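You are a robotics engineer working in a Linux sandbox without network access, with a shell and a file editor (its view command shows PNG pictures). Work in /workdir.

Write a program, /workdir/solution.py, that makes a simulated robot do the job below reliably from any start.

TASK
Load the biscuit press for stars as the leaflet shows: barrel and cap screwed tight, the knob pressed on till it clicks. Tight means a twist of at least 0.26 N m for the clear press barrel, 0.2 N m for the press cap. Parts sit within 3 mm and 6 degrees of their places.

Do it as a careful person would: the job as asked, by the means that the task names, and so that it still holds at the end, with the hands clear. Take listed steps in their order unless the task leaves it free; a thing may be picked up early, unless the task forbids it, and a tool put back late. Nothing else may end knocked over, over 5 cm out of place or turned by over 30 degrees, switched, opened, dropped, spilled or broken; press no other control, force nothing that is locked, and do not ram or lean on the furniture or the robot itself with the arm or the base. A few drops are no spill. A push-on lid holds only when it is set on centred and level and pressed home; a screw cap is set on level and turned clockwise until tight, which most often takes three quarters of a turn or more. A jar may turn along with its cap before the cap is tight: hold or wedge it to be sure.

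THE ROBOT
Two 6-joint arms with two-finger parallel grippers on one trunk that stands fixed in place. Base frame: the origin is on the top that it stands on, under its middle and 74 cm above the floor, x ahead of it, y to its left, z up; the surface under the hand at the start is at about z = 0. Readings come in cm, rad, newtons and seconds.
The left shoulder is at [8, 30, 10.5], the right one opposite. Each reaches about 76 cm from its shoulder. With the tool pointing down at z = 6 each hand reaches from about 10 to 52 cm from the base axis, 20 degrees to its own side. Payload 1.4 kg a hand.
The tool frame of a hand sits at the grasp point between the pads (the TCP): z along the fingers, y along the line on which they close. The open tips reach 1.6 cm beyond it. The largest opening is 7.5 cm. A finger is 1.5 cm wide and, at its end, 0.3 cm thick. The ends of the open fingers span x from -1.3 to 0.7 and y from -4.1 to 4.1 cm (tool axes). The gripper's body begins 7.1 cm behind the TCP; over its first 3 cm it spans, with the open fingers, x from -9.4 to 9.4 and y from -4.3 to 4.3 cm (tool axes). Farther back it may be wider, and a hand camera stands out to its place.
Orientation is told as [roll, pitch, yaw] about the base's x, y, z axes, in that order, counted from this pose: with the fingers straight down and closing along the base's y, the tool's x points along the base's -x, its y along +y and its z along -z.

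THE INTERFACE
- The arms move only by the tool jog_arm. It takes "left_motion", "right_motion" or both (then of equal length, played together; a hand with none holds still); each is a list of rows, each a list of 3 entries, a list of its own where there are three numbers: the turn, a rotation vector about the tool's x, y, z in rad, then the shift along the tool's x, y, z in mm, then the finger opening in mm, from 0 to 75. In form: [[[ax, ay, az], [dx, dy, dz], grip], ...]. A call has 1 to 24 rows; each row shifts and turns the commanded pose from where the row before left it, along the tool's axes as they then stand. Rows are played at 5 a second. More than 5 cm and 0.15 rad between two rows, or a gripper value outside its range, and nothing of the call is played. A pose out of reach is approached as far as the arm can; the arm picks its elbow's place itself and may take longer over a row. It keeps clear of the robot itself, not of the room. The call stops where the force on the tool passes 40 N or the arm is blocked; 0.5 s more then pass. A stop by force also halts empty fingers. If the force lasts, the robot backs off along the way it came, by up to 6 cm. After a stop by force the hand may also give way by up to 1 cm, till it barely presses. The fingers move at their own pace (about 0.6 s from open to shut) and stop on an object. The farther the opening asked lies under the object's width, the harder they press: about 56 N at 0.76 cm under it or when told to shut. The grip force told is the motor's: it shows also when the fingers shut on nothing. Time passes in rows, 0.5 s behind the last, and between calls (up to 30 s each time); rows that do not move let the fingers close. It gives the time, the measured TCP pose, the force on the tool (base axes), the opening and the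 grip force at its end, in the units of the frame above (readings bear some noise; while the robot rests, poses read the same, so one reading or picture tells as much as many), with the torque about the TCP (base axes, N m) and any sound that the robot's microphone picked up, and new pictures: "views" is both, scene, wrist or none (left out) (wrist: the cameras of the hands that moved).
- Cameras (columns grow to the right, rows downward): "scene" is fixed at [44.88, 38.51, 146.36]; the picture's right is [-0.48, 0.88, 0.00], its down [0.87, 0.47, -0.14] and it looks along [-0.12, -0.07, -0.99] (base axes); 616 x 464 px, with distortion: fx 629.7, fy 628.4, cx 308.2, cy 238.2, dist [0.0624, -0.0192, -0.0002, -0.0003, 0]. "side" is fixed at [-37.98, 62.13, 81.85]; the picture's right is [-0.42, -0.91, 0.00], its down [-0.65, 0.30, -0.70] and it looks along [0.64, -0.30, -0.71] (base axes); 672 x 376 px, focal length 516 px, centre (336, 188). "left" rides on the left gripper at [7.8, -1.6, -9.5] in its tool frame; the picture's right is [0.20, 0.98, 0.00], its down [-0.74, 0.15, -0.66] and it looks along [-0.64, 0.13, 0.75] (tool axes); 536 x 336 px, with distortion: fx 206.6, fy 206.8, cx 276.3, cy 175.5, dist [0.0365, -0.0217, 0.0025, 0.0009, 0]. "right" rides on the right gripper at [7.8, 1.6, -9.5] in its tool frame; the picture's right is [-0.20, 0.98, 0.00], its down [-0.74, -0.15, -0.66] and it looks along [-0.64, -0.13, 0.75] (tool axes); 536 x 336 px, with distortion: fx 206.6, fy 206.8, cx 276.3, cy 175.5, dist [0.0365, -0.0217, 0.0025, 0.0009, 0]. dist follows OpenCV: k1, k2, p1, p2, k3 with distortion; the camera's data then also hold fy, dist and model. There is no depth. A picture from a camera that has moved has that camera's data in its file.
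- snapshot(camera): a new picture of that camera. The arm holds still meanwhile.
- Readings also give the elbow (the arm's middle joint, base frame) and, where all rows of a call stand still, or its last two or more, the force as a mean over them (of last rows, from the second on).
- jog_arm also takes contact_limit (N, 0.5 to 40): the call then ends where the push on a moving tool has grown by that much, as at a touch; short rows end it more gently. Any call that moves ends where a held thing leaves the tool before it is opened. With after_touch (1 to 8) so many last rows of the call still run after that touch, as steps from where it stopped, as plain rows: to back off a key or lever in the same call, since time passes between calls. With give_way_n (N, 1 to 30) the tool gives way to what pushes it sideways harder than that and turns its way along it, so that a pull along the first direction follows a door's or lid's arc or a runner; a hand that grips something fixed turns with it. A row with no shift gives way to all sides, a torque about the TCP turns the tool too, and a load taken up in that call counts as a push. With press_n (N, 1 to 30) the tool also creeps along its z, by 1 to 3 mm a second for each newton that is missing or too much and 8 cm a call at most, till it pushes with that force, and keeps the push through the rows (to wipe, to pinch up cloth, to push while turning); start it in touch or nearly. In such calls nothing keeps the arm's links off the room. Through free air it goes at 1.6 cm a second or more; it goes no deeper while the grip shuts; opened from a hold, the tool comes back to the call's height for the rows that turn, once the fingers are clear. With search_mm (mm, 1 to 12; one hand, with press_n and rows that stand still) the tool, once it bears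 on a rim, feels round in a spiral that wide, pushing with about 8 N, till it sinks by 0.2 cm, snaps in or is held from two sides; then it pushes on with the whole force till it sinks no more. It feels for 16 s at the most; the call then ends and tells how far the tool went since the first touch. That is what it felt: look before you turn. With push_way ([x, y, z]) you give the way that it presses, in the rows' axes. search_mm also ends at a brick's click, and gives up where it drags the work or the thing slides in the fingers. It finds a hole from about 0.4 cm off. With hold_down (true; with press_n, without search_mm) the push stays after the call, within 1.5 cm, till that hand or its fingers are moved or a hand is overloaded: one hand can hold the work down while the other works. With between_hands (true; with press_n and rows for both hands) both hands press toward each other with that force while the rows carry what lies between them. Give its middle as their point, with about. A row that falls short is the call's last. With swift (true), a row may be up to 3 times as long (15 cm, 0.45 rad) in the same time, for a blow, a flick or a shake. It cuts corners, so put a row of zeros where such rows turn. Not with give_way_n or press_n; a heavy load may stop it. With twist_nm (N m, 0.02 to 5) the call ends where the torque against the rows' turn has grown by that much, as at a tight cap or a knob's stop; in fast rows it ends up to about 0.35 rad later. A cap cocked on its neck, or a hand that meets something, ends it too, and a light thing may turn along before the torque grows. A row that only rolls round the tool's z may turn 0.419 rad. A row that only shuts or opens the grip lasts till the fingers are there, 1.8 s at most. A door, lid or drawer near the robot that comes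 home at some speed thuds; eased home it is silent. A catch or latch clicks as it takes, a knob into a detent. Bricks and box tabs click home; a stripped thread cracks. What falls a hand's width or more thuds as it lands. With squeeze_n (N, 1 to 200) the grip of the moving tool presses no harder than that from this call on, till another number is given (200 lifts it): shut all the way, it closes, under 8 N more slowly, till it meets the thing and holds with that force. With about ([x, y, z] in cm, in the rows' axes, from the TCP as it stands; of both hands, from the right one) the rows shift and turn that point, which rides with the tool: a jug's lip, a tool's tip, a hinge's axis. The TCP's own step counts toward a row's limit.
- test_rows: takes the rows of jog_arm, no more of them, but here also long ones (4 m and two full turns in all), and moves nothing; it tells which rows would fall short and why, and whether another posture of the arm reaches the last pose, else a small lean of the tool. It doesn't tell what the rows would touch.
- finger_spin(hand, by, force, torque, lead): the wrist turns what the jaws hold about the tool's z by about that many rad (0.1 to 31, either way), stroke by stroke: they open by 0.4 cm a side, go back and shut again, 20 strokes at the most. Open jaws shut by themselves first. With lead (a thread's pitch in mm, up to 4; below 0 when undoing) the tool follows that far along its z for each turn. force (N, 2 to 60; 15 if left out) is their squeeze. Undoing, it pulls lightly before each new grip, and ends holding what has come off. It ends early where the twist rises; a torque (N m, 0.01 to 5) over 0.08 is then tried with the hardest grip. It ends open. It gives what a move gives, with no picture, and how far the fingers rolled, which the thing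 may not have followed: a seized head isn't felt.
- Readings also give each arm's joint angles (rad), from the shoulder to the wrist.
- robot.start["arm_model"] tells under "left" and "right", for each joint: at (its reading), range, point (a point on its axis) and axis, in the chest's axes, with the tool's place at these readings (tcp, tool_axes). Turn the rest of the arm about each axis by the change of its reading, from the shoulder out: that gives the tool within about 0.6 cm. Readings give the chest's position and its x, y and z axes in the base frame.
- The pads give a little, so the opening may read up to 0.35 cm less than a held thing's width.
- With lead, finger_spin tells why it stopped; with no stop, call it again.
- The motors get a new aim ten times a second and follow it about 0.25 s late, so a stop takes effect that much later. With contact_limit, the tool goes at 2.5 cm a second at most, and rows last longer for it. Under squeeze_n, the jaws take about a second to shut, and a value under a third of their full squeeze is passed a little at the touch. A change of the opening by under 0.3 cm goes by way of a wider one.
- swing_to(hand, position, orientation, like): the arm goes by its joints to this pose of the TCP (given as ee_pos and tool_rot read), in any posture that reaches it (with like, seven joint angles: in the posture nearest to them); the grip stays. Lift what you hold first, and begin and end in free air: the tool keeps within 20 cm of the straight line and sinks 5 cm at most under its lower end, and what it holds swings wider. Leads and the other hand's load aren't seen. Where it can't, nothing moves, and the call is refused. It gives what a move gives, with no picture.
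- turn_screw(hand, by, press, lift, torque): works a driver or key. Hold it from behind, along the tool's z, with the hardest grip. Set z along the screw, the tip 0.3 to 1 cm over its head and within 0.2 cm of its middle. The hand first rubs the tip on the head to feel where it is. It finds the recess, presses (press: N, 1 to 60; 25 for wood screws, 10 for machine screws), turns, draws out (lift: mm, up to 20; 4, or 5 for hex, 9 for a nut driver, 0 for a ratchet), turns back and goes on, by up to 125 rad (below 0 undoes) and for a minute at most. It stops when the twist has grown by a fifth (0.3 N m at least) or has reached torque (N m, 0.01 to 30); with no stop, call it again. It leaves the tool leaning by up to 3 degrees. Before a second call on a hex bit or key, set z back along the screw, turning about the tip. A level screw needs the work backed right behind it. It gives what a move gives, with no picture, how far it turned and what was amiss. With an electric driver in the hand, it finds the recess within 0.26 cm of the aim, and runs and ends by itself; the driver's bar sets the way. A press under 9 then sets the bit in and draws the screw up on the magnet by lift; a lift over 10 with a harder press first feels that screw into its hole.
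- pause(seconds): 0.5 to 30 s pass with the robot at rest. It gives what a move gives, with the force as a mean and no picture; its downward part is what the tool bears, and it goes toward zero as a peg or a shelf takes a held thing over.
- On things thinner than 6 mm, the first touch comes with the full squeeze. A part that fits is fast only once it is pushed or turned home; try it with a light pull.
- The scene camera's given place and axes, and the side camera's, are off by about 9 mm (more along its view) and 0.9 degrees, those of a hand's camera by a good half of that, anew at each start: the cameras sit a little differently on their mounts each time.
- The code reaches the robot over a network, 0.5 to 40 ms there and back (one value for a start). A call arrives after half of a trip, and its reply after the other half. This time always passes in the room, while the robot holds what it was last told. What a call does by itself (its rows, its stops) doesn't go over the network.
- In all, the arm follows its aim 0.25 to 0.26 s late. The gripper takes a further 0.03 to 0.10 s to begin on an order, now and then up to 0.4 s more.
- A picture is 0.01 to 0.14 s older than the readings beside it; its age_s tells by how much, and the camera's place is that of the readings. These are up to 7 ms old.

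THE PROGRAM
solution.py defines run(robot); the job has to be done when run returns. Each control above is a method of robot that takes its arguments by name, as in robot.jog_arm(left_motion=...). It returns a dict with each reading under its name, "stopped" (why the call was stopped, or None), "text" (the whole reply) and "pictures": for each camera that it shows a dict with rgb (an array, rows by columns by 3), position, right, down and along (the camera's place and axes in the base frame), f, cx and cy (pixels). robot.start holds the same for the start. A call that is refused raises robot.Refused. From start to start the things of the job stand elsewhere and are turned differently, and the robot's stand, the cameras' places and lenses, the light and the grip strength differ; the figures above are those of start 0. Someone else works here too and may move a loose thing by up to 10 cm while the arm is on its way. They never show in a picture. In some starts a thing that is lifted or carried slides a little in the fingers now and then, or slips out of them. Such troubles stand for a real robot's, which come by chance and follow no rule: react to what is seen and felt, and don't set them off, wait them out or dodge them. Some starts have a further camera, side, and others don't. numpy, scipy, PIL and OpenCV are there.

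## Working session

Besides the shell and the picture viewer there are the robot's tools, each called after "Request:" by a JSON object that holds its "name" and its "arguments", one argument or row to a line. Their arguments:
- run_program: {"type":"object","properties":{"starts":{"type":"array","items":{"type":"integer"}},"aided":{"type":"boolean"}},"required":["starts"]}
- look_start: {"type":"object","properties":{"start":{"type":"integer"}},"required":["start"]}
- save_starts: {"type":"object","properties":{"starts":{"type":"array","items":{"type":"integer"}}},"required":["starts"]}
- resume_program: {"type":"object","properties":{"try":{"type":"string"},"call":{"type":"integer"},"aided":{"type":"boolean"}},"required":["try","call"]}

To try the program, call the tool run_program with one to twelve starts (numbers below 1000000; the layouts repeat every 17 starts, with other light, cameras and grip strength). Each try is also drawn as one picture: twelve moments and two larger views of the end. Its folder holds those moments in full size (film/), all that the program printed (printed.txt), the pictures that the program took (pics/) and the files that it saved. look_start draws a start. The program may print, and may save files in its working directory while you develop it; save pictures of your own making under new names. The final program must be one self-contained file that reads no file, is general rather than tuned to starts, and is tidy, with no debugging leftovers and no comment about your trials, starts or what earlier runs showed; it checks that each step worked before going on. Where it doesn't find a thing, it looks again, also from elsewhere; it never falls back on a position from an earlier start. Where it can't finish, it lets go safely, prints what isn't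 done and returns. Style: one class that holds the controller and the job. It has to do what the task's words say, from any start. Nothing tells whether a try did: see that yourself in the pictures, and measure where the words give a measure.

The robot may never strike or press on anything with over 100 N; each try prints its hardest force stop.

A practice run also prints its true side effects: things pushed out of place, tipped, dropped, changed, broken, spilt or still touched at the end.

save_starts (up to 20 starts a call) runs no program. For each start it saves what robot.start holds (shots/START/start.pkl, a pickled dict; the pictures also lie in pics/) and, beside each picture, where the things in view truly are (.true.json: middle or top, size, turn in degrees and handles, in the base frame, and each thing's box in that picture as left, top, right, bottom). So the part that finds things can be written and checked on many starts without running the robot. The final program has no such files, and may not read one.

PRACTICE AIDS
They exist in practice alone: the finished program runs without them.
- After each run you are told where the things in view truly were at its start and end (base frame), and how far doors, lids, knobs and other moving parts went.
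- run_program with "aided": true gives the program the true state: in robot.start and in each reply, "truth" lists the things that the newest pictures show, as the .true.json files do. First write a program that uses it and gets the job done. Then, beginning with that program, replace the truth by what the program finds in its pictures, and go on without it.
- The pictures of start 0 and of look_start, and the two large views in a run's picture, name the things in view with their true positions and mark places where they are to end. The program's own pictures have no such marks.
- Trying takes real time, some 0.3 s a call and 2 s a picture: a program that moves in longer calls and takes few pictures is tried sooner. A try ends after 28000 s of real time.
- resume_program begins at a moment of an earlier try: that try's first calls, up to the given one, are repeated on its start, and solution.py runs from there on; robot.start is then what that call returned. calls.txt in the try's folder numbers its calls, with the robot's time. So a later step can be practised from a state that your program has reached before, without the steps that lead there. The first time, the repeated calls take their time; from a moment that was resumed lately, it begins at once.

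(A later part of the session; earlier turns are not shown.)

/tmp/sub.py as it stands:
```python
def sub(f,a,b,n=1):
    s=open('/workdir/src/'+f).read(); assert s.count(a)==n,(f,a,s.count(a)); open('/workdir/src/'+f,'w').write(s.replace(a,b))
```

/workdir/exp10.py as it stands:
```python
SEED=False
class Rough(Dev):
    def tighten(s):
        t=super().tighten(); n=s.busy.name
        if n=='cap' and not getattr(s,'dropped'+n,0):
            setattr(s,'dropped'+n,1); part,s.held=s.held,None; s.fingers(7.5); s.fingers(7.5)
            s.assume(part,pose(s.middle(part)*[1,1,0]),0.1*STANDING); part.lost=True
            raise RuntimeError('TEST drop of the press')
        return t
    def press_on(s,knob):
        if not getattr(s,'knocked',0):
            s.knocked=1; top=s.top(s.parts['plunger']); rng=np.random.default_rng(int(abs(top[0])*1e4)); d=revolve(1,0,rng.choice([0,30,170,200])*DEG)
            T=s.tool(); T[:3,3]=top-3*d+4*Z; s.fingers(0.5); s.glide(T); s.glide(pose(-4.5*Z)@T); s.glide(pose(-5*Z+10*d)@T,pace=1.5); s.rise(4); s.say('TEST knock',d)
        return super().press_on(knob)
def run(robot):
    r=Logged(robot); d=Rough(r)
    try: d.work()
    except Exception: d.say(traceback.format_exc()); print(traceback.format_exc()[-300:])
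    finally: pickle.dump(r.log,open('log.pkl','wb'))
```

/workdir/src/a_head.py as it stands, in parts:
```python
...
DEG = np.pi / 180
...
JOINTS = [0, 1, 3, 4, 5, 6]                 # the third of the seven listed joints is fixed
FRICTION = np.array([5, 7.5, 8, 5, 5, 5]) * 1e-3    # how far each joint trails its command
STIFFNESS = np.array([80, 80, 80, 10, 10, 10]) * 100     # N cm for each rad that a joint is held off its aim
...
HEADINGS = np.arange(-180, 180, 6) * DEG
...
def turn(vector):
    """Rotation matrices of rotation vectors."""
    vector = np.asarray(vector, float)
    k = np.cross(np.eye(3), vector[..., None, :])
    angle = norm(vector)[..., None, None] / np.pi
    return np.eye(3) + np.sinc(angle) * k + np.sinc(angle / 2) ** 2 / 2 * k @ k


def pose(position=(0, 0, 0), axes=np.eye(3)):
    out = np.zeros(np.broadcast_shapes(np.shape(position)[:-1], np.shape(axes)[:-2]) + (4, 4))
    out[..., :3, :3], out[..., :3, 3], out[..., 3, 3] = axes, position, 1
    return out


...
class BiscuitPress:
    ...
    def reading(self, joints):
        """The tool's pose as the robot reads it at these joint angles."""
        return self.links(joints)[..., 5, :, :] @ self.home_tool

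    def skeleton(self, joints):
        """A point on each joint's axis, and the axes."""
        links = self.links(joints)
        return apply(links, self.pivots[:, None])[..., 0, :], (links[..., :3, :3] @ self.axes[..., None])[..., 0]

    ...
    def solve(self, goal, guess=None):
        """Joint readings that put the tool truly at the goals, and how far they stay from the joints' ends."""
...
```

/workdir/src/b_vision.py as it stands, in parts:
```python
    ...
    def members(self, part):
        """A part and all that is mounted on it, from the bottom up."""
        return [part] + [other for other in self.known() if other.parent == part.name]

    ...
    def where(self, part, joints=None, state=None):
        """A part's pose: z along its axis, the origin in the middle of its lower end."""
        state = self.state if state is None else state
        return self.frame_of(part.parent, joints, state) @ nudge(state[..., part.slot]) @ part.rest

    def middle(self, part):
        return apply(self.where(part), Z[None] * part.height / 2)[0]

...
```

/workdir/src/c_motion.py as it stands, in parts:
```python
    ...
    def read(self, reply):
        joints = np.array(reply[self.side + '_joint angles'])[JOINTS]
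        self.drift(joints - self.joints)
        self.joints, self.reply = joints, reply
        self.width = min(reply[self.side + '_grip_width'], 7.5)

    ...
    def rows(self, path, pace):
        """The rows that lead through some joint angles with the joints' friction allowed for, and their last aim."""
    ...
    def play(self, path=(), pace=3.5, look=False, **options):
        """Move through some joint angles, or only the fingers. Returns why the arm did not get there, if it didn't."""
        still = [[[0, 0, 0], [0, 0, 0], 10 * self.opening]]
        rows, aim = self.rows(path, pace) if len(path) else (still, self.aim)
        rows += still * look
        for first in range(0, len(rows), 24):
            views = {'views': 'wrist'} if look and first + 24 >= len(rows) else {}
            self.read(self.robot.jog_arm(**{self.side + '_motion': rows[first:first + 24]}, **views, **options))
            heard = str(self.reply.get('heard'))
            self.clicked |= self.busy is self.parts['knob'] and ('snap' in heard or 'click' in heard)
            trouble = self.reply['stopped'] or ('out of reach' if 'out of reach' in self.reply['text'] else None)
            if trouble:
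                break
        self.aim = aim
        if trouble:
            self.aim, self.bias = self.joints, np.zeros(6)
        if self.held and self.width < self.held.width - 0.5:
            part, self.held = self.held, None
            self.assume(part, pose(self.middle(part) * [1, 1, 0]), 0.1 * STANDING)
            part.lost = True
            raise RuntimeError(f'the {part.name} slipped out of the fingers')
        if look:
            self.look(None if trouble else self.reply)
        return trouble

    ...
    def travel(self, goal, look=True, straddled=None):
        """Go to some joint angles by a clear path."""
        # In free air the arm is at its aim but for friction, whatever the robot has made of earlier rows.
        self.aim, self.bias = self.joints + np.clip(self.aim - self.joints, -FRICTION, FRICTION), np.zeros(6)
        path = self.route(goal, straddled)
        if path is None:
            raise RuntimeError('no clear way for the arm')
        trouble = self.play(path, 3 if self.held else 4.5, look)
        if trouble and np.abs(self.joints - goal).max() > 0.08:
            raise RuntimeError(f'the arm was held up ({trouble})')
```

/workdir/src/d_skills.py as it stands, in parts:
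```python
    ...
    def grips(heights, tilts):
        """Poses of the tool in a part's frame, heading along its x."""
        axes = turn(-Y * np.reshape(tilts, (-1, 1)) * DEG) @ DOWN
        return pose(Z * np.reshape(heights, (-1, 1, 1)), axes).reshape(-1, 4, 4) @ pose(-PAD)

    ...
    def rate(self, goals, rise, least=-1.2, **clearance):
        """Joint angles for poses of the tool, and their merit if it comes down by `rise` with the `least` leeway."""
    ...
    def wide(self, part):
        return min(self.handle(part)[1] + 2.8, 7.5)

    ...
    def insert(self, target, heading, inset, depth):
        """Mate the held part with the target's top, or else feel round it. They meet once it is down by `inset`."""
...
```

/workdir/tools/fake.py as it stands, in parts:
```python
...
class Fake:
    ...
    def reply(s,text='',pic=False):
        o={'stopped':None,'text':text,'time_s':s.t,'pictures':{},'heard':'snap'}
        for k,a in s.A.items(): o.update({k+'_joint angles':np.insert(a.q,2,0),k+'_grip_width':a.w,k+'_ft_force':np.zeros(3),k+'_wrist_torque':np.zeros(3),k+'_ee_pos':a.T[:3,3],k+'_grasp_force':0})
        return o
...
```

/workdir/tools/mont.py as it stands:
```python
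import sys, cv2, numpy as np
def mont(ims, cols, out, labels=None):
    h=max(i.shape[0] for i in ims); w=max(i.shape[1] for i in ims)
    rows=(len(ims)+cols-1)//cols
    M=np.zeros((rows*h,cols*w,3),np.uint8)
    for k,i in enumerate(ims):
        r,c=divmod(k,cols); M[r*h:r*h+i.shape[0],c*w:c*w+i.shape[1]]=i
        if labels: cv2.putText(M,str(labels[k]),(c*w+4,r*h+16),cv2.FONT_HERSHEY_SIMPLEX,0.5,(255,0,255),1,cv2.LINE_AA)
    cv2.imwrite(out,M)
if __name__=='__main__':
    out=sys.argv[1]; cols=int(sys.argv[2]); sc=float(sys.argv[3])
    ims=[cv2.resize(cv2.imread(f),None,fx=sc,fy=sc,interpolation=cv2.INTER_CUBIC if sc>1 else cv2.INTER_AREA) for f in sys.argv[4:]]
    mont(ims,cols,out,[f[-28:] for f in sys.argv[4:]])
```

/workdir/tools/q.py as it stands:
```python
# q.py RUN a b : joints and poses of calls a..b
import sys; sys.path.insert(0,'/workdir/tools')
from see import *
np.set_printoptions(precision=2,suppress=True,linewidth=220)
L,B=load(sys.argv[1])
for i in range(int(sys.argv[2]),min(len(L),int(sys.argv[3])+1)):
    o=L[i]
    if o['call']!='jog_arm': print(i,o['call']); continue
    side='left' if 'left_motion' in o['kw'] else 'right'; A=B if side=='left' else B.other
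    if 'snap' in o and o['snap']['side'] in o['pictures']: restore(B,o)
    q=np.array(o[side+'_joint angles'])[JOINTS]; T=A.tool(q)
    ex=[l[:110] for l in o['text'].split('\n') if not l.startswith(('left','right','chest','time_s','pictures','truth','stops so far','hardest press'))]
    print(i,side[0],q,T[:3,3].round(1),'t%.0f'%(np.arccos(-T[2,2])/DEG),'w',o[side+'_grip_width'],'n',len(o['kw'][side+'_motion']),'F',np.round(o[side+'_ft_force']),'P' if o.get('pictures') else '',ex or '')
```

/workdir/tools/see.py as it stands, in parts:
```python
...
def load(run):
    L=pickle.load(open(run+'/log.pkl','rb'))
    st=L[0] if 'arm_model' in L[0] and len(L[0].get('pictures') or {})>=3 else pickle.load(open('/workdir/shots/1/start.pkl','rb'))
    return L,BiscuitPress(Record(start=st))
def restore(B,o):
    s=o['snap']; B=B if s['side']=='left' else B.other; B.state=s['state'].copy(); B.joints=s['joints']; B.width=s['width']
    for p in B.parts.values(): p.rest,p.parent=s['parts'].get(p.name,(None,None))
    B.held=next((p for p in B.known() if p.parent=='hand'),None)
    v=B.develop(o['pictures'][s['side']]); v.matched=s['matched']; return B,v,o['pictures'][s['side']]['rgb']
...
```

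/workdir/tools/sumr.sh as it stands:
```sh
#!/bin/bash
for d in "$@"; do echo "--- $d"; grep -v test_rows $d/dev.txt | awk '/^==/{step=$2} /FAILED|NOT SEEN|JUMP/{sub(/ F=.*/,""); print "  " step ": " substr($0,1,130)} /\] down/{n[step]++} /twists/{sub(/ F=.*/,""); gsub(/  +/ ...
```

```bash
cd /workdir && python3 tools/q.py runs/041_start4 424 454 | grep -v "test_rows\|snapshot" | cut -c1-300; python3 - <<'EOF'
import sys; sys.path.insert(0,'/workdir/tools')
from see import *
np.set_printoptions(precision=2,suppress=True,linewidth=220)
L,B=load('runs/041_start4')
print(B.limits.T)
for i in (445,447,448,449):
    print(i,L[i]['call'],[l for l in L[i]['text'].split('\n') if not l.startswith(('left','right','chest','time_s','pictures','truth'))], [l for l in L[i]['text'].split('\n') if 'reach' in l])
EOF
awk '/TEST knock/{p=1} p' runs/041_start9/dev.txt | cut -c1-220 | head -24
```

```text
424 l [ 0.15 -0.02  2.31  1.23  1.49 -0.52] [17.5 28.8  3.5] t17 w 7.51 n 7 F [ 0. -0.  1.] P 
425 l [ 0.15 -0.02  2.31  1.23  1.49 -0.52] [17.4 28.8  3.5] t17 w 5.87 n 1 F [1. 0. 2.]  
426 l [ 0.15 -0.06  2.26  1.32  1.49 -0.52] [17.5 28.8  5.6] t17 w 5.87 n 3 F [-1. -0. -5.] P 
428 l [ 0.43 -0.2   2.34  1.05  1.73 -1.87] [27.7 26.5  5.4] t10 w 5.87 n 16 F [ 0. -0. -3.] P 
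429 l [ 0.46 -0.17  2.4   0.95  1.77 -1.85] [27.7 26.5  3.6] t12 w 5.87 n 3 F [ 0. -1. -2.] P 
430 l [ 0.47 -0.17  2.41  0.94  1.78 -1.84] [27.7 26.5  3.5] t13 w 5.87 n 3 F [-1. -1.  6.]  
431 l [ 0.46 -0.16  2.42  0.9   1.78 -1.85] [28.1 26.4  3.2] t13 w 7.47 n 1 F [0. 0. 0.]  
432 l [ 0.46 -0.25  2.22  1.2   1.78 -1.86] [27.9 26.5  9.7] t13 w 7.47 n 6 F [ 0. -0. -1.] P 
434 l [-0.23  0.24  1.77  1.52  1.18  0.49] [28.  27.1 11.6] t28 w 7.47 n 24 F [-1. -0. -1.]  
435 l [-0.23  0.24  1.77  1.52  1.18  0.49] [28.  27.1 11.7] t28 w 7.47 n 1 F [-2.  0. -0.] P 
436 l [-0.21  0.3   1.78  1.52  1.21  0.54] [27.7 26.7  9.9] t30 w 7.47 n 4 F [0. 0. 0.] P 
437 l [-0.21  0.33  1.79  1.53  1.21  0.54] [27.3 26.6  9.4] t31 w 7.47 n 1 F [1. 0. 0.]  
438 l [-0.19  0.47  1.86  1.38  1.24  0.57] [27.4 26.4  3.6] t33 w 7.47 n 8 F [ 0. -0.  0.] P 
439 l [-0.19  0.47  1.86  1.38  1.24  0.57] [27.4 26.5  3.5] t33 w 7.47 n 1 F [-1. -0.  1.]  
440 l [-0.2   0.47  1.86  1.37  1.24  0.57] [27.5 26.8  3.5] t33 w 7.47 n 1 F [ 0. -1.  0.]  
441 l [-0.2   0.47  1.86  1.37  1.24  0.56] [27.4 26.7  3.5] t33 w 7.47 n 1 F [0. 0. 0.]  
442 l [-0.2   0.47  1.86  1.37  1.24  0.56] [27.5 26.7  3.5] t33 w 7.47 n 1 F [ 2.  1. -1.]  
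443 l [-0.2   0.47  1.86  1.37  1.24  0.56] [27.5 26.7  3.5] t33 w 7.47 n 1 F [ 1.  0. -0.]  
444 l [-0.2   0.47  1.86  1.37  1.24  0.57] [27.5 26.7  3.5] t33 w 5.86 n 1 F [ 1.  0. -1.]  
445 l [-0.2   0.43  1.82  1.39  1.26  0.57] [28.5 27.2  4.8] t29 w 5.86 n 3 F [ 1.  1. -5.] P 
447 l [-0.2   0.41  1.76  1.46  1.27  0.57] [28.8 27.4  6.8] t29 w 5.86 n 18 F [-1.  0. -4.] P 
449 l [-0.2   0.41  1.76  1.46  1.27  0.57] [28.8 27.4  6.8] t29 w 5.86 n 9 F [-1. -0. -5.] P 
453 l [-0.2   0.39  1.76  1.46  1.27  0.57] [28.8 27.4  7.1] t28 w 5.86 n 17 F [ 0.  1. -4.] P 
[[-2.58 -1.54  0.5  -1.54  0.03 -2.06]
 [ 3.02  2.06  3.05  1.54  3.11  2.06]]
445 jog_arm [] []
447 jog_arm [] ['left hand out of reach, approached as far as the arm can: row 1 (row 1: joint 4 at its end (1 is at the shoulder); short by 0.9 cm and 0.0 rad)']
448 snapshot ['taken'] []
449 jog_arm [] ['left hand out of reach, approached as far as the arm can: row 1 (row 1: joint 4 at its end (1 is at the shoulder); short by 1.3 cm and 0.0 rad)']
TEST knock [-0.94 -0.34  0.  ]
[452] picked F=[1 0 -1] w=3.82 | knob [3.8 10.8 4.0] t0 d[0.16 0.19 0.08] t1.0 ev0.39 | foot [25.2 18.2 3.6] t93 d[4.76 1.08 -2.01] t0.0
[454] aside F=[-1 1 -1] w=3.82 | knob [32.7 18.1 25.3] t1 d[-0.00 0.14 0.05] t0.4 ev0.68 | foot [25.2 18.2 3.6] t93 d[4.76 1.08 -2.01] t0.0
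[454] NOT SEEN foot {'ribbon disc': (0.6806762501896833), 'knob': (0.6765608545712717), 'clover disc': (0.6009842634014546), 'plunger': (0.07664123181322118), 'sleeve': (0.0)} F=[-1 1 -1] w=3.82 | knob [32.7 18.1 25.3] t
[455] NOT SEEN foot {'knob': (0.6768277117912027), 'ribbon disc': (0.6727224415116584), 'clover disc': (0.5893098439819511), 'plunger': (0.0957312662679436), 'sleeve': (0.0)} F=[-1 1 -1] w=3.82 | knob [32.7 18.1 25.3] t1
[455] FAILED the foot is not where it was F=[-1 1 -1] w=3.82 | knob [32.7 18.1 25.3] t1 d[-0.00 0.15 0.04] t0.6 ev0.68 | foot [25.2 18.2 3.6] t93 d[4.76 1.08 -2.01] t0.0
[460] find foot 0.58 [17.34 14.15  3.16] [25.2, 18.2, 3.6]
[464] find foot 0.63 [17.45 14.27  3.16] [25.2, 18.2, 3.6]
[468] put F=[-0 0 2] w=3.8
[478] picked F=[-1 0 -5] w=5.86 | foot [24.9 17.3 5.0] t91 d[-0.15 0.30 -0.10] t89.3
[481] FAILED the arm was held up (out of reach) F=[1 1 -4] w=5.86 | foot [24.6 17.0 13.0] t89 d[-0.10 0.30 -0.00] t88.5
   test_rows: left hand would fall short: row 1 (row 1: joint 4 at its end (1 is at the shoulder); short by 16.3 cm and 0.733 rad; another posture of the arm reaches the last pose)
   test_rows: left hand would fall short: row 1 (row 1: joint 4 at its end (1 is at the shoulder); short by 16.3 cm and 0.733 rad; another posture of the arm reaches the last pose)
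[487] FAILED the arm was held up (out of reach) F=[1 -1 -3] w=5.86 | foot [24.4 17.1 13.7] t88 d[-0.12 0.29 0.06] t87.6
   test_rows: left hand would fall short: row 1 (row 1: joint 4 at its end (1 is at the shoulder); short by 16.6 cm and 0.733 rad; another posture of the arm reaches the last pose)
   test_rows: left hand would fall short: row 1 (row 1: joint 4 at its end (1 is at the shoulder); short by 16.6 cm and 0.733 rad; another posture of the arm reaches the last pose)
[494] put F=[-1 1 -1] w=5.86
   test_rows: left hand would fall short: row 7, 9, 10, 11 (row 7: joint 4 at its end (1 is at the shoulder); short by 0.5 cm and 0.035 rad; another posture of the arm reaches the last pose)
[500] find sleeve 0.00  [6.7, 8.1, 1.0]
[504] find sleeve 0.00  [6.7, 8.1, 1.0]
[508] find sleeve 0.00  [6.7, 8.1, 1.0]
[512] find sleeve 0.08 [50.  20.8  1. ] [6.7, 8.1, 1.0]
[516] find sleeve 0.20 [50.  13.6  1. ] [6.7, 8.1, 1.0]
[520] find sleeve 0.47 [6.76 8.33 1.  ] [6.7, 8.1, 1.0]
```

```bash
cd /workdir && ls tools; cat tools/aim.py | head -40
```

```text
aim.py
aim2.py
aim3.py
ba.py
bfit.py
brep.py
cam.py
cover.py
dev.py
errm.py
fake.py
fb.py
fb2.py
fb3.py
fb4.py
find.py
fing.py
fit.py
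fnd.py
fric.py
kin.py
lay.py
meet.py
mont.py
off1.py
pnp.py
q.py
r7.sh
raw.py
rel.py
seat.py
see.py
selffit.py
selffit2.py
selffit3.py
sheet.py
shim.py
skin.py
slide.py
slips.py
stiff.py
sumr.sh
tw.py
whole.py
xs.py
# aim.py RUN...: integrated command against the measured joints
import sys; sys.path.insert(0,'/workdir/tools')
from see import *
np.set_printoptions(precision=3,suppress=True,linewidth=220)
for run in sys.argv[1:]:
    L,B=load(run); q=B.joints; T=B.reading(q); out=[]; texts={}
    for i,o in enumerate(L):
        if o['call']!='jog_arm' or 'left_motion' not in o['kw']: continue
        for r,d,g in o['kw']['left_motion']: T=T@pose(np.array(d)/10,turn(r))
        q=np.array(o['left_joint angles'])[JOINTS]; M=B.reading(q)
        ex=[l for l in o['text'].split('\n') if not l.startswith(('left_','right','chest','time_s','pictures','truth','stops so far','hardest press','left joints allow','heard'))]
        for e in ex: texts.setdefault(e[:150],[]).append(i)
        if o['stopped'] or 'out of reach' in o['text']: T=M
        c=change(M,T); out.append((i,*c[:3],norm(c[3:]),len(o['kw']['left_motion'])))
    out=np.array(out); long=out[out[:,5]>8]
    print(run); print('  travel ends:',' '.join('%d:%.1f'%(r[0],norm(r[1:4])) for r in long if norm(r[1:4])>0.9))
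    for k,v in texts.items(): print('   ',v[:6],k)
```

```bash
cd /workdir && cat > tools/aim4.py <<'EOF'
# integrated command minus measured joints, against the joint torques that the force readings imply
import sys; sys.path.insert(0,'/workdir/tools')
from see import *
np.set_printoptions(precision=4,suppress=True,linewidth=220)
for run in sys.argv[1:]:
    L,B=load(run); q=B.joints; T=B.reading(q); O=[];Tq=[];I=[]
    for i,o in enumerate(L):
        if o['call']!='jog_arm' or 'left_motion' not in o['kw']: continue
        for r,d,g in o['kw']['left_motion']: T=T@pose(np.array(d)/10,turn(r))
        q=np.array(o['left_joint angles'])[JOINTS]; M=B.reading(q)
        if 'out of reach' in o['text']: break
        if o['stopped']: T=M; continue
        a,_=B.solve(T,q); P,A=B.skeleton(q); F=np.array(o['left_ft_force']); W=np.array(o['left_wrist_torque'])*100
        tau=(A*(W+np.cross(M[:3,3]-P,F))).sum(1); O.append(a-q); Tq.append(-tau/STIFFNESS); I.append(i)
    O,Tq=np.array(O),np.array(Tq); R=O-Tq
    print(run,len(O),'slope',(O*Tq).sum(0)/(Tq*Tq).sum(0)); print('  offset rms',O.std(0),'max',np.abs(O).max(0)); print('  resid mean',R.mean(0),'std',R.std(0),'max',np.abs(R).max(0))
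    for k in np.argsort(-np.abs(R).max(1))[:3]: print('    ',I[k],O[k],Tq[k])
EOF
python3 tools/aim4.py runs/041_start4 runs/041_start9 runs/036_start207 runs/034_start11
```

```text
runs/041_start4 371 slope [0.6709 1.1266 1.0146 0.2013 0.3152 0.9011]
  offset rms [0.0045 0.0134 0.0115 0.012  0.0076 0.0114] max [0.0176 0.0428 0.0576 0.0659 0.0497 0.0744]
  resid mean [ 0.0006  0.001   0.0048 -0.0068  0.0011  0.0013] std [0.0043 0.0079 0.0071 0.0236 0.0106 0.0055] max [0.0172 0.0238 0.0289 0.0777 0.0329 0.0184]
     20 [-0.0007  0.0031  0.0044 -0.0178 -0.0049  0.0028] [-0.0029 -0.0123 -0.0162 -0.0955  0.0037  0.0059]
     57 [-0.0027  0.0098  0.0017 -0.0037  0.0017  0.0005] [ 0.0002 -0.0064 -0.0122 -0.0808 -0.0077  0.0087]
     279 [-0.0021 -0.012   0.0167 -0.0201  0.0031 -0.0022] [ 0.0036 -0.0024  0.005   0.0517 -0.0166  0.0023]
runs/041_start9 396 slope [0.9474 1.1237 0.9276 0.1466 0.1986 0.8427]
  offset rms [0.0056 0.0123 0.0117 0.0145 0.0064 0.0121] max [0.0289 0.0374 0.0534 0.087  0.0334 0.0662]
  resid mean [ 0.0051  0.0002  0.0004 -0.0031  0.002   0.0046] std [0.0053 0.0078 0.0068 0.0248 0.0104 0.0067] max [0.0246 0.0283 0.0278 0.1043 0.0417 0.0319]
     2 [-0.0035  0.018  -0.0109  0.0348 -0.0054  0.0016] [-0.0016 -0.0048 -0.0096 -0.0695  0.0027  0.0029]
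     4 [-0.0041  0.0063 -0.0033  0.04    0.0035 -0.0049] [-0.003  -0.0027 -0.0074 -0.0598  0.0114 -0.0106]
     259 [ 0.0014 -0.0076  0.0097 -0.009  -0.0036  0.0019] [-0.0021 -0.0001  0.0085  0.0651  0.016  -0.006 ]
runs/036_start207 408 slope [1.0417 1.2349 0.9087 0.1125 0.1209 0.807 ]
  offset rms [0.0072 0.0149 0.0122 0.0125 0.0057 0.0122] max [0.032  0.0519 0.0512 0.0757 0.0333 0.0706]
  resid mean [ 0.0062  0.0041 -0.0017 -0.003   0.0006  0.0062] std [0.0072 0.0091 0.0074 0.0243 0.0112 0.0082] max [0.0311 0.0243 0.0355 0.0913 0.0449 0.0415]
     205 [ 0.0066 -0.0078 -0.0073  0.0017  0.0045  0.0051] [ 0.003   0.0017  0.0112  0.093  -0.0052  0.0008]
     5 [ 0.0012 -0.0031 -0.0127  0.0032  0.0027 -0.0034] [-0.002  -0.0099 -0.0135 -0.078   0.0128 -0.0137]
     29 [-0.0049  0.001  -0.0113  0.002   0.0005 -0.0005] [ 0.0063 -0.0076 -0.0123 -0.072  -0.0063 -0.0126]
runs/034_start11 401 slope [0.3708 1.1338 0.8945 0.1722 0.3152 0.6963]
  offset rms [0.0082 0.0136 0.0127 0.0137 0.008  0.0126] max [0.0442 0.0467 0.0502 0.0864 0.0549 0.0639]
  resid mean [ 0.0081  0.0034 -0.005  -0.0004  0.0021  0.0078] std [0.0082 0.0079 0.0072 0.0263 0.011  0.0096] max [0.0441 0.0265 0.0335 0.0834 0.0398 0.0497]
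     48 [ 0.0068 -0.0066 -0.011   0.0073  0.0029  0.0039] [-0.0043  0.0014  0.0094  0.0907  0.0121  0.0102]
     4 [-0.004   0.0086 -0.0065 -0.0018  0.0015 -0.0049] [ 0.0014 -0.0005 -0.0071 -0.0744  0.0004 -0.007 ]
     44 [ 0.0024  0.0108 -0.0037 -0.0013  0.0049  0.0039] [ 0.0026 -0.0032 -0.0087 -0.0714 -0.01   -0.0071]
```

```bash
cd /workdir && python3 - <<'EOF'
exec(open('/tmp/sub.py').read())
M='c_motion.py'
sub(M,'''        # In free air the arm is at its aim but for friction, whatever the robot has made of earlier rows.
        self.aim, self.bias = self.joints + np.clip(self.aim - self.joints, -FRICTION, FRICTION), np.zeros(6)
''','''        self.bias = np.zeros(6)
        if self.held is not self.parts['foot']:     # only the press is heavy enough to keep the arm off its aim
            self.aim = self.joints + np.clip(self.aim - self.joints, -FRICTION, FRICTION)
''')
sub(M,'''        rows += still * look
''','''        rows, sag = rows + still * look, self.aim - self.joints
''')
sub(M,'''            self.aim, self.bias = self.joints, np.zeros(6)
''','''            self.aim, self.bias = self.joints + sag * (not self.reply['stopped']), np.zeros(6)
''')
s=open('exp10.py').read().replace("if n=='cap' and not","if (n=='cap' or s.parts['knob'].rest is not None and s.middle(s.parts['knob'])[0]>20) and not")
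open('exp10.py','w').write(s)
EOF
./build.sh exp10.py
```

```text
(no output)
```

Request:
{"name": "run_program", "arguments": {
  "starts": [4,12,5,13],
  "aided": true
}}

```text
start 4: the program ran to its end; ended at 982 s after 616 calls; force stops 0; side effects: none; picture: runs/042_start4/film.png
truly, at the start (base frame, cm): press foot middle [20.4, 35.2, 1.6], turned 88.0 degrees; star disc middle [51.9, 19.1, 2.0], turned 176.0 degrees; sealing ring middle [53.0, 33.9, 2.0], turned 176.0 degrees; roll of chilled dough middle [41.5, 16.5, 4.5], turned -117.0 degrees; plunger middle [42.2, 24.7, 5.0], turned 39.0 degrees; brass stop sleeve middle [32.8, 6.6, 1.1], turned 170.0 degrees; clear press barrel middle [27.0, 13.2, 5.5], turned 164.0 degrees; press cap middle [26.8, 24.5, 1.4], turned 2.0 degrees; palm knob middle [11.4, 11.5, 1.7], turned 38.0 degrees; clover disc middle [52.5, 26.5, 2.0], turned 176.0 degrees; disc rest middle [52.2, 22.8, 0.9], turned 86.0 degrees; leaflet middle [32.9, -9.0, 13.3], turned 177.0 degrees; ribbon disc middle [51.4, 11.8, 2.0], turned 176.0 degrees; dough dish middle [63.0, 15.5, 0.5], turned -180.0 degrees
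truly, at the end (base frame, cm): press foot middle [28.0, 14.9, 1.6], turned -10.0 degrees; star disc middle [28.0, 14.9, 1.8], turned 29.0 degrees; sealing ring middle [28.0, 15.0, 2.2], turned -122.0 degrees; roll of chilled dough middle [28.1, 15.0, 6.5], turned -125.0 degrees; plunger middle [28.0, 15.0, 15.9], turned 35.0 degrees; brass stop sleeve middle [28.0, 15.0, 16.1], turned -164.0 degrees; clear press barrel middle [28.0, 14.9, 7.9], turned 131.0 degrees; press cap middle [28.0, 14.9, 13.6], turned -40.0 degrees; palm knob middle [28.0, 15.0, 21.0], turned 50.0 degrees; leaflet middle [32.9, -9.0, 13.3], turned 177.0 degrees
The barrel is tight, by a twist of 0.56 N m.
Trying the cap again because TEST drop of the press.
The cap is tight, by a twist of 0.63 N m.
Trying the sleeve again because no room to take the sleeve.
Trying the knob again because the foot is not where it was.
Trying the knob again because a place is out of reach.
The knob has clicked.
The press is loaded for stars.

start 12: the program ran to its end; ended at 870 s after 540 calls; force stops 0; side effects: none; picture: runs/042_start12/film.png
truly, at the start (base frame, cm): press foot middle [28.3, 36.1, 1.6], turned -152.0 degrees; star disc middle [52.6, 19.9, 2.0], turned -178.0 degrees; sealing ring middle [52.2, 34.7, 2.0], turned -178.0 degrees; roll of chilled dough middle [38.6, 6.7, 4.5], turned 25.0 degrees; plunger middle [19.3, 17.5, 5.0], turned 19.0 degrees; brass stop sleeve middle [43.3, 20.1, 1.1], turned 159.0 degrees; clear press barrel middle [29.8, 19.0, 5.5], turned 101.0 degrees; press cap middle [42.1, 36.1, 1.4], turned -44.0 degrees; palm knob middle [37.0, 22.3, 1.7], turned -93.0 degrees; clover disc middle [52.4, 27.3, 2.0], turned -178.0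 degrees; disc rest middle [52.5, 23.6, 0.9], turned 92.0 degrees; leaflet middle [42.3, -10.6, 13.3], turned -180.0 degrees; ribbon disc middle [52.8, 12.5, 2.0], turned -178.0 degrees; dough dish middle [63.0, 15.5, 0.5], turned -180.0 degrees
truly, at the end (base frame, cm): press foot middle [22.9, 12.0, 1.6], turned -168.0 degrees; star disc middle [22.9, 12.0, 1.8], turned 81.0 degrees; sealing ring middle [22.9, 12.0, 2.2], turned 87.0 degrees; roll of chilled dough middle [22.8, 12.1, 6.5], turned 62.0 degrees; plunger middle [22.8, 12.1, 15.9], turned 40.0 degrees; brass stop sleeve middle [22.8, 12.1, 16.1], turned 134.0 degrees; clear press barrel middle [22.9, 12.0, 7.9], turned 108.0 degrees; press cap middle [22.9, 12.0, 13.6], turned -12.0 degrees; palm knob middle [22.8, 12.1, 21.0], turned -128.0 degrees; leaflet middle [42.3, -10.6, 13.3], turned -180.0 degrees
Trying the barrel again because TEST drop of the press.
The barrel is tight, by a twist of 0.56 N m.
Trying the cap again because TEST drop of the press.
The cap is tight, by a twist of 0.71 N m.
The knob has clicked.
The press is loaded for stars.

start 5: the program ran to its end; ended at 1119 s after 523 calls; force stops 0; side effects: dp cap is still touched; picture: runs/042_start5/film.png
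truly, at the start (base frame, cm): press foot middle [29.1, 37.6, 1.6], turned -19.0 degrees; star disc middle [46.4, 20.7, 2.0], turned 179.0 degrees; sealing ring middle [46.5, 35.5, 2.0], turned 179.0 degrees; roll of chilled dough middle [36.1, 19.5, 4.5], turned -67.0 degrees; plunger middle [18.9, 38.1, 5.0], turned 103.0 degrees; brass stop sleeve middle [18.8, 2.3, 1.1], turned 173.0 degrees; clear press barrel middle [33.2, 27.1, 5.5], turned 100.0 degrees; press cap middle [6.1, 12.2, 1.4], turned 85.0 degrees; palm knob middle [26.3, 27.6, 1.7], turned -11.0 degrees; clover disc middle [46.4, 28.1, 2.0], turned 179.0 degrees; disc rest middle [46.4, 24.4, 0.9], turned 89.0 degrees; ribbon disc middle [46.3, 13.3, 2.0], turned 179.0 degrees; leaflet middle [45.1, -7.1, 13.3], turned -175.0 degrees; dough dish middle [63.0, 15.5, 0.5], turned -180.0 degrees
truly, at the end (base frame, cm): press foot middle [17.2, 17.0, 3.6], turned 34.0 degrees; star disc middle [17.1, 17.2, 3.6], turned -156.0 degrees; sealing ring middle [17.0, 17.5, 3.6], turned -133.0 degrees; roll of chilled dough middle [15.0, 21.7, 3.1], turned 26.0 degrees; plunger middle [10.6, 30.8, 2.6], turned 10.0 degrees; brass stop sleeve middle [18.8, 2.3, 1.1], turned 173.0 degrees; clear press barrel middle [14.5, 22.7, 3.3], turned -26.0 degrees; press cap middle [12.1, 27.8, 2.9], turned 40.0 degrees; palm knob middle [26.8, 29.1, 1.7], turned -25.0 degrees; ribbon disc middle [46.4, 13.3, 2.0], turned -179.0 degrees; leaflet middle [45.1, -7.1, 13.3], turned -175.0 degrees; clover disc middle [46.1, 28.2, 2.0], turned -179.0 degrees; disc rest middle [46.1, 24.5, 0.9], turned 93.0 degrees
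Trying the barrel again because TEST drop of the press.
The barrel is tight, by a twist of 0.57 N m.
Trying the cap again because TEST drop of the press.
Trying the cap again because no room to take the foot.
Trying the cap again because no room to take the foot.
Trying the cap again because no room to take the foot.
Trying the cap again because no room to take the foot.
Trying the cap again because no room to take the foot.
Trying the cap again because no room to take the foot.
Stopped because no room to take the foot. Not done: cap, sleeve, knob.

start 13: the program ran to its end; ended at 930 s after 569 calls; force stops 0; side effects: none; picture: runs/042_start13/film.png
truly, at the start (base frame, cm): press foot middle [43.5, 37.4, 1.6], turned 126.0 degrees; star disc middle [47.9, 11.9, 2.0], turned 166.0 degrees; sealing ring middle [51.3, 26.3, 2.0], turned 166.0 degrees; roll of chilled dough middle [35.3, 10.0, 4.5], turned -169.0 degrees; plunger middle [21.4, 14.2, 5.0], turned 109.0 degrees; brass stop sleeve middle [30.0, 28.6, 1.1], turned 79.0 degrees; clear press barrel middle [30.5, 35.2, 5.5], turned -10.0 degrees; press cap middle [21.5, 32.4, 1.4], turned -164.0 degrees; palm knob middle [33.8, 21.3, 1.7], turned -26.0 degrees; clover disc middle [49.6, 19.1, 2.0], turned 166.0 degrees; disc rest middle [48.7, 15.5, 0.9], turned 76.0 degrees; leaflet middle [30.9, -12.5, 13.3], turned 174.0 degrees; ribbon disc middle [46.1, 4.7, 2.0], turned 166.0 degrees; dough dish middle [63.0, 15.5, 0.5], turned -180.0 degrees
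truly, at the end (base frame, cm): press foot middle [23.2, 10.2, 1.6], turned -77.0 degrees; star disc middle [23.3, 10.2, 1.8], turned 117.0 degrees; sealing ring middle [23.3, 10.3, 2.2], turned -54.0 degrees; roll of chilled dough middle [23.3, 10.4, 6.5], turned 146.0 degrees; plunger middle [23.2, 10.3, 15.9], turned 72.0 degrees; brass stop sleeve middle [23.2, 10.3, 16.1], turned 14.0 degrees; clear press barrel middle [23.2, 10.2, 7.9], turned -128.0 degrees; press cap middle [23.2, 10.2, 13.6], turned 84.0 degrees; palm knob middle [23.2, 10.3, 21.0], turned -56.0 degrees; leaflet middle [30.9, -12.5, 13.3], turned 174.0 degrees; ribbon disc middle [46.1, 4.7, 2.0], turned 166.0 degrees
Trying the barrel again because TEST drop of the press.
The barrel is tight, by a twist of 0.57 N m.
Trying the cap again because TEST drop of the press.
The cap is tight, by a twist of 0.63 N m.
The knob has clicked.
The press is loaded for stars.
```

```bash
cd /workdir && grep -B6 -A8 "no room to take the sleeve" runs/042_start4/dev.txt | cut -c1-230; echo ...; grep -B5 -A6 "a place is out" runs/042_start4/dev.txt | cut -c1-230; tools/sumr.sh runs/042_start12 runs/042_start13 | cut -c1-200; grep -h "find" runs/042_start1[23]/dev.txt | grep -v "^\[16\]" | cut -c1-100
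```

```text
[452] there F=[-1 1 -4] w=5.86 | foot [29.7 18.6 20.0] t29 d[-0.10 0.01 0.00] t29.0 ev0.55
[457] holding F=[-0 -1 -0] w=5.87 R
[461] twists [0.34 0.52 0.73] F=[3 -1 -2] w=5.86
[464] twisted F=[3 -1 -2] w=5.86 | foot [28.6 19.1 19.2] t27 d[0.81 -0.59 0.54] t28.9 ev0.55
[468] put F=[-1 0 3] w=5.86
== sleeve after call 470 t=752.4
[470] FAILED no room to take the sleeve F=[-2 0 -1] w=7.46 | foot [28.7 18.8 1.6] t0 d[-0.05 0.10 -0.00] t0.0
[476] find foot 0.67 [28.63 18.96 10.45] [28.7, 18.8, 1.6]
[476] find sleeve 0.80 [32.7   6.62  1.08] [32.8, 6.6, 1.1]
== sleeve after call 476 t=761.1
[482] picked F=[-1 1 -2] w=1.86 | slee [32.7 6.7 3.5] t1 d[-0.07 -0.03 0.04] t0.7 ev0.74 | foot [28.7 18.8 1.6] t0 d[-0.06 0.09 0.01] t0.0
[484] aside F=[-1 0 -1] w=1.86 | slee [31.1 17.5 24.7] t0 d[0.01 0.09 0.03] t0.8 ev0.61 | foot [28.7 18.8 1.6] t0 d[-0.06 0.12 0.01] t0.0
[491] lined F=[-1 -0 0] w=1.86 | slee [28.4 19.0 22.5] t1 d[-0.05 0.08 0.07] t1.6 ev0.58 | foot [28.7 18.8 1.6] t0 d[-0.06 0.12 -0.00] t0.0
[493] down 1.01 F=[0 1 0] w=1.86 | slee [28.7 18.9 20.9] t1 d[-0.14 0.07 0.14] t0.3 ev0.62 | foot [28.7 18.8 1.6] t0 d[-0.06 0.11 -0.00] t0.0
[494] in F=[1 -0 1] w=1.86 | slee [28.7 18.9 16.1] t1 d[-0.04 0.05 0.12] t0.2 ev0.46 | foot [28.7 18.8 1.6] t0 d[-0.06 0.11 -0.00] t0.0 ev0.48
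...
[512] FAILED the foot is not where it was F=[0 -1 0] w=3.81 | knob [28.2 19.8 23.8] t1 d[-0.06 0.09 -0.03] t0.3 ev0.67 | foot [33.1 18.4 3.6] t93 d[-4.76 1.42 -2.01] t0.0
[518] find foot 0.65 [41.83 17.61  3.16] [33.1, 18.4, 3.6]
[522] find foot 0.47 [41.88 17.64  3.17] [33.1, 18.4, 3.6]
[526] put F=[-0 -0 3] w=3.81
[539] picked F=[-2 1 -4] w=5.82 | foot [33.6 18.3 5.2] t92 d[-0.06 0.08 -0.01] t92.5
[542] FAILED a place is out of reach F=[0 4 18] w=5.82 | foot [28.2 16.1 2.0] t7 d[-0.29 -0.10 -0.32] t7.4
[547] put F=[1 2 4] w=5.82
[556] picked F=[0 0 -6] w=5.77 | foot [28.9 16.6 2.6] t4 d[0.26 -0.08 -0.06] t3.0 ev0.62
[560] put F=[-1 -0 1] w=5.77
[566] find sleeve 0.45 [27.99 15.05 16.21] [28.1, 14.9, 16.1]
== sleeve after call 566 t=934.8
== knob after call 566 t=934.8
--- runs/042_start12
  barrel_screwed: [194] FAILED TEST drop of the press
  barrel_screwed: [206] JUMP knob 0.00 0.90
  cap_screwed: [429] FAILED TEST drop of the press
  knob: [527] JUMP foot 0.05 0.50
  downs: barrel=1 cap=2 dough=1 plunger=1 knob=1 sleeve=1  twists | 0.42 0.49 0.5 0.5 0.76] | twists [0.24 0.43 0.69] | .24 0.3 0.27 0.42 0.75] | s [0.28 0.43 0.66 0.75]  push 8 True
  extra finds 4
--- runs/042_start13
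  barrel_screwed: [192] FAILED TEST drop of the press
  barrel_screwed: [198] JUMP plunger 0.00 0.44
  barrel_screwed: [202] JUMP plunger 0.13 0.61
  cap_screwed: [440] FAILED TEST drop of the press
  cap_screwed: [461] JUMP foot 0.30 0.65
  cap_screwed: [462] JUMP foot 0.05 0.45
  knob: [548] JUMP foot 0.10 0.72
  downs: barrel=1 cap=2 dough=1 plunger=1 knob=1 sleeve=1  twists | 34 0.43 0.49 0.57 0.69] | ts [0.2 0.38 0.48 0.67] | .28 0.3 0.38 0.57 0.54] | twists [0.25 0.51 0.74]  push 8 True
  extra finds 4
[200] find foot 0.39 [34.8  26.73  3.13] [33.0, 22.0, 3.5]
[204] find foot 0.54 [34.82 26.86  3.14] [33.0, 22.0, 3.5]
[435] find foot 0.61 [21.89 29.33  3.16] [27.3, 22.0, 3.6]
[439] find foot 0.64 [21.86 29.39  3.17] [27.3, 22.0, 3.6]
[198] find foot 0.42 [20.38 19.37  3.13] [25.3, 20.9, 3.5]
[202] find foot 0.57 [20.38 19.32  3.12] [25.3, 20.9, 3.5]
[446] find foot 0.27 [25.13 20.17  3.17] [27.4, 18.1, 3.6]
[450] find foot 0.60 [20.95 24.13  3.16] [27.4, 18.1, 3.6]
```

```bash
cd /workdir && cat > /tmp/blk.py <<'EOF'
import sys; sys.path.insert(0,'/workdir/tools')
from see import *
np.set_printoptions(precision=2,suppress=True,linewidth=220)
L,B=load('runs/042_start4'); d=pickle.load(open('runs/042_start4/ck_sleeve.pkl','rb'))[0]; B.leaflet,B.rest=d['leaflet'],d['rest']
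print(B.leaflet[:3,3],np.arctan2(B.leaflet[1,0],B.leaflet[0,0])/DEG)
B.allowed=lambda *a:True
for call in (470,476):
    restore(B,L[max(i for i,o in enumerate(L[:call+1]) if 'snap' in o)]); p=B.parts['sleeve']; print(call,B.middle(p),B.middle(B.parts['foot']))
    def tr(tag):
        out=[]
        for t in (0,10,20,25,30,40,50,60,70,80):
            placed=B.where(p); spins=pose(axes=turn(HEADINGS[:,None]*Z)); goals=placed@spins[:,None]@B.grips(1.55,t)
            m=B.rate(goals,1.5,opening=B.wide(p),straddled=p)[1]; out.append(int(np.isfinite(m).sum()))
        print('  ',tag,out)
    tr('all'); l=B.leaflet; B.leaflet=None; tr('no leaflet'); B.leaflet=l
    for q in B.members(B.parts['foot']): q.lost=True
    tr('no press')
    for q in B.parts.values(): q.lost=False
EOF
python3 /tmp/blk.py
```

```text
[33.98 -0.08  0.  ] 0.039957155636961984
470 [50.42 15.34  0.98] [28.65 18.9   1.6 ]
   all [0, 0, 0, 0, 0, 0, 0, 0, 0, 0]
   no leaflet [0, 0, 0, 0, 0, 0, 0, 0, 0, 0]
   no press [0, 0, 0, 0, 0, 0, 0, 0, 0, 0]
476 [50.42 15.34  0.98] [28.65 18.89  1.6 ]
   all [0, 0, 0, 0, 0, 0, 0, 0, 0, 0]
   no leaflet [0, 0, 0, 0, 0, 0, 0, 0, 0, 0]
   no press [0, 0, 0, 0, 0, 0, 0, 0, 0, 0]
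```

```bash
cd /workdir && grep "find" runs/042_start4/dev.txt | head -16 | cut -c1-100; echo; for n in sleeve plunger barrel knob dough cap foot; do echo -n "$n: "; for r in runs/033_* runs/034_* runs/036_* runs/041_* runs/042_*; do grep -m1 "find $n" $r/dev.txt | awk '{printf "%s ", $4}'; done; echo; done; python3 tools/see.py runs/042_start4 1 4 1-16
```

```text
[16] find clover disc 0.67 [53.01 26.81  1.99] [52.5, 26.5, 2.0]
[16] find ribbon disc 0.68 [52.36 11.54  1.99] [51.4, 11.8, 2.0]
[16] find ring 0.61 [53.41 34.07  1.97] [53.0, 33.9, 2.0]
[16] find star disc 0.73 [52.56 19.14  2.  ] [51.9, 19.1, 2.0]
[16] find foot 0.70 [20.41 35.21  1.59] [20.4, 35.2, 1.6]
[16] find cap 0.75 [26.79 24.41  1.38] [26.8, 24.5, 1.4]
[16] find dough 0.79 [41.63 16.59  4.51] [41.5, 16.5, 4.5]
[16] find knob 0.65 [11.49 11.08  1.7 ] [11.4, 11.5, 1.7]
[16] find barrel 0.70 [27.05 13.03  5.51] [27.0, 13.2, 5.5]
[16] find sleeve 0.00  [32.8, 6.6, 1.1]
[16] find plunger 0.55 [42.44 24.76  4.92] [42.2, 24.7, 5.0]
[16] find sleeve 0.35 [52.21 15.45  1.  ] [32.8, 6.6, 1.1]
[20] find sleeve 0.36 [52.57 15.66  1.  ] [32.8, 6.6, 1.1]
[393] find foot 0.66 [20.85 28.65  3.17] [26.8, 22.0, 3.6]
[397] find foot 0.62 [20.86 28.8   3.16] [26.8, 22.0, 3.6]
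[476] find foot 0.67 [28.63 18.96 10.45] [28.7, 18.8, 1.6]

sleeve: 0.66 0.68 0.00 0.63 0.71 0.69 0.68 0.71 0.59 0.64 0.70 0.76 0.69 0.75 0.76 0.64 0.71 0.74 0.76 0.73 0.70 0.00 0.63 0.72 0.71 0.77 0.00 0.64 
plunger: 0.55 0.39 0.54 0.57 0.69 0.49 0.63 0.52 0.47 0.50 0.64 0.65 0.63 0.60 0.65 0.59 0.63 0.59 0.61 0.53 0.63 0.54 0.56 0.53 0.63 0.66 0.55 0.56 
barrel: 0.26 0.70 0.67 0.65 0.73 0.61 0.73 0.61 0.64 0.64 0.72 0.65 0.61 0.60 0.60 0.22 0.67 0.70 0.62 0.74 0.71 0.68 0.63 0.64 0.71 0.65 0.70 0.63 
knob: 0.67 0.54 0.66 0.71 0.78 0.67 0.82 0.39 0.72 0.71 0.71 0.78 0.75 0.62 0.56 0.75 0.84 0.80 0.82 0.79 0.70 0.64 0.70 0.40 0.71 0.78 0.65 0.73 
dough: 0.72 0.78 0.79 0.69 0.79 0.76 0.80 0.77 0.78 0.81 0.77 0.78 0.79 0.76 0.79 0.68 0.76 0.78 0.81 0.71 0.77 0.78 0.69 0.78 0.76 0.79 0.79 0.68 
cap: 0.73 0.72 0.74 0.72 0.81 0.72 0.66 0.75 0.75 0.75 0.76 0.68 0.77 0.76 0.74 0.75 0.77 0.72 0.77 0.66 0.77 0.75 0.72 0.75 0.76 0.67 0.75 0.72 
foot: 0.64 0.66 0.69 0.61 0.70 0.56 0.68 0.67 0.58 0.62 0.67 0.65 0.70 0.65 0.69 0.64 0.69 0.69 0.68 0.66 0.67 0.70 0.62 0.68 0.68 0.64 0.70 0.60 
```

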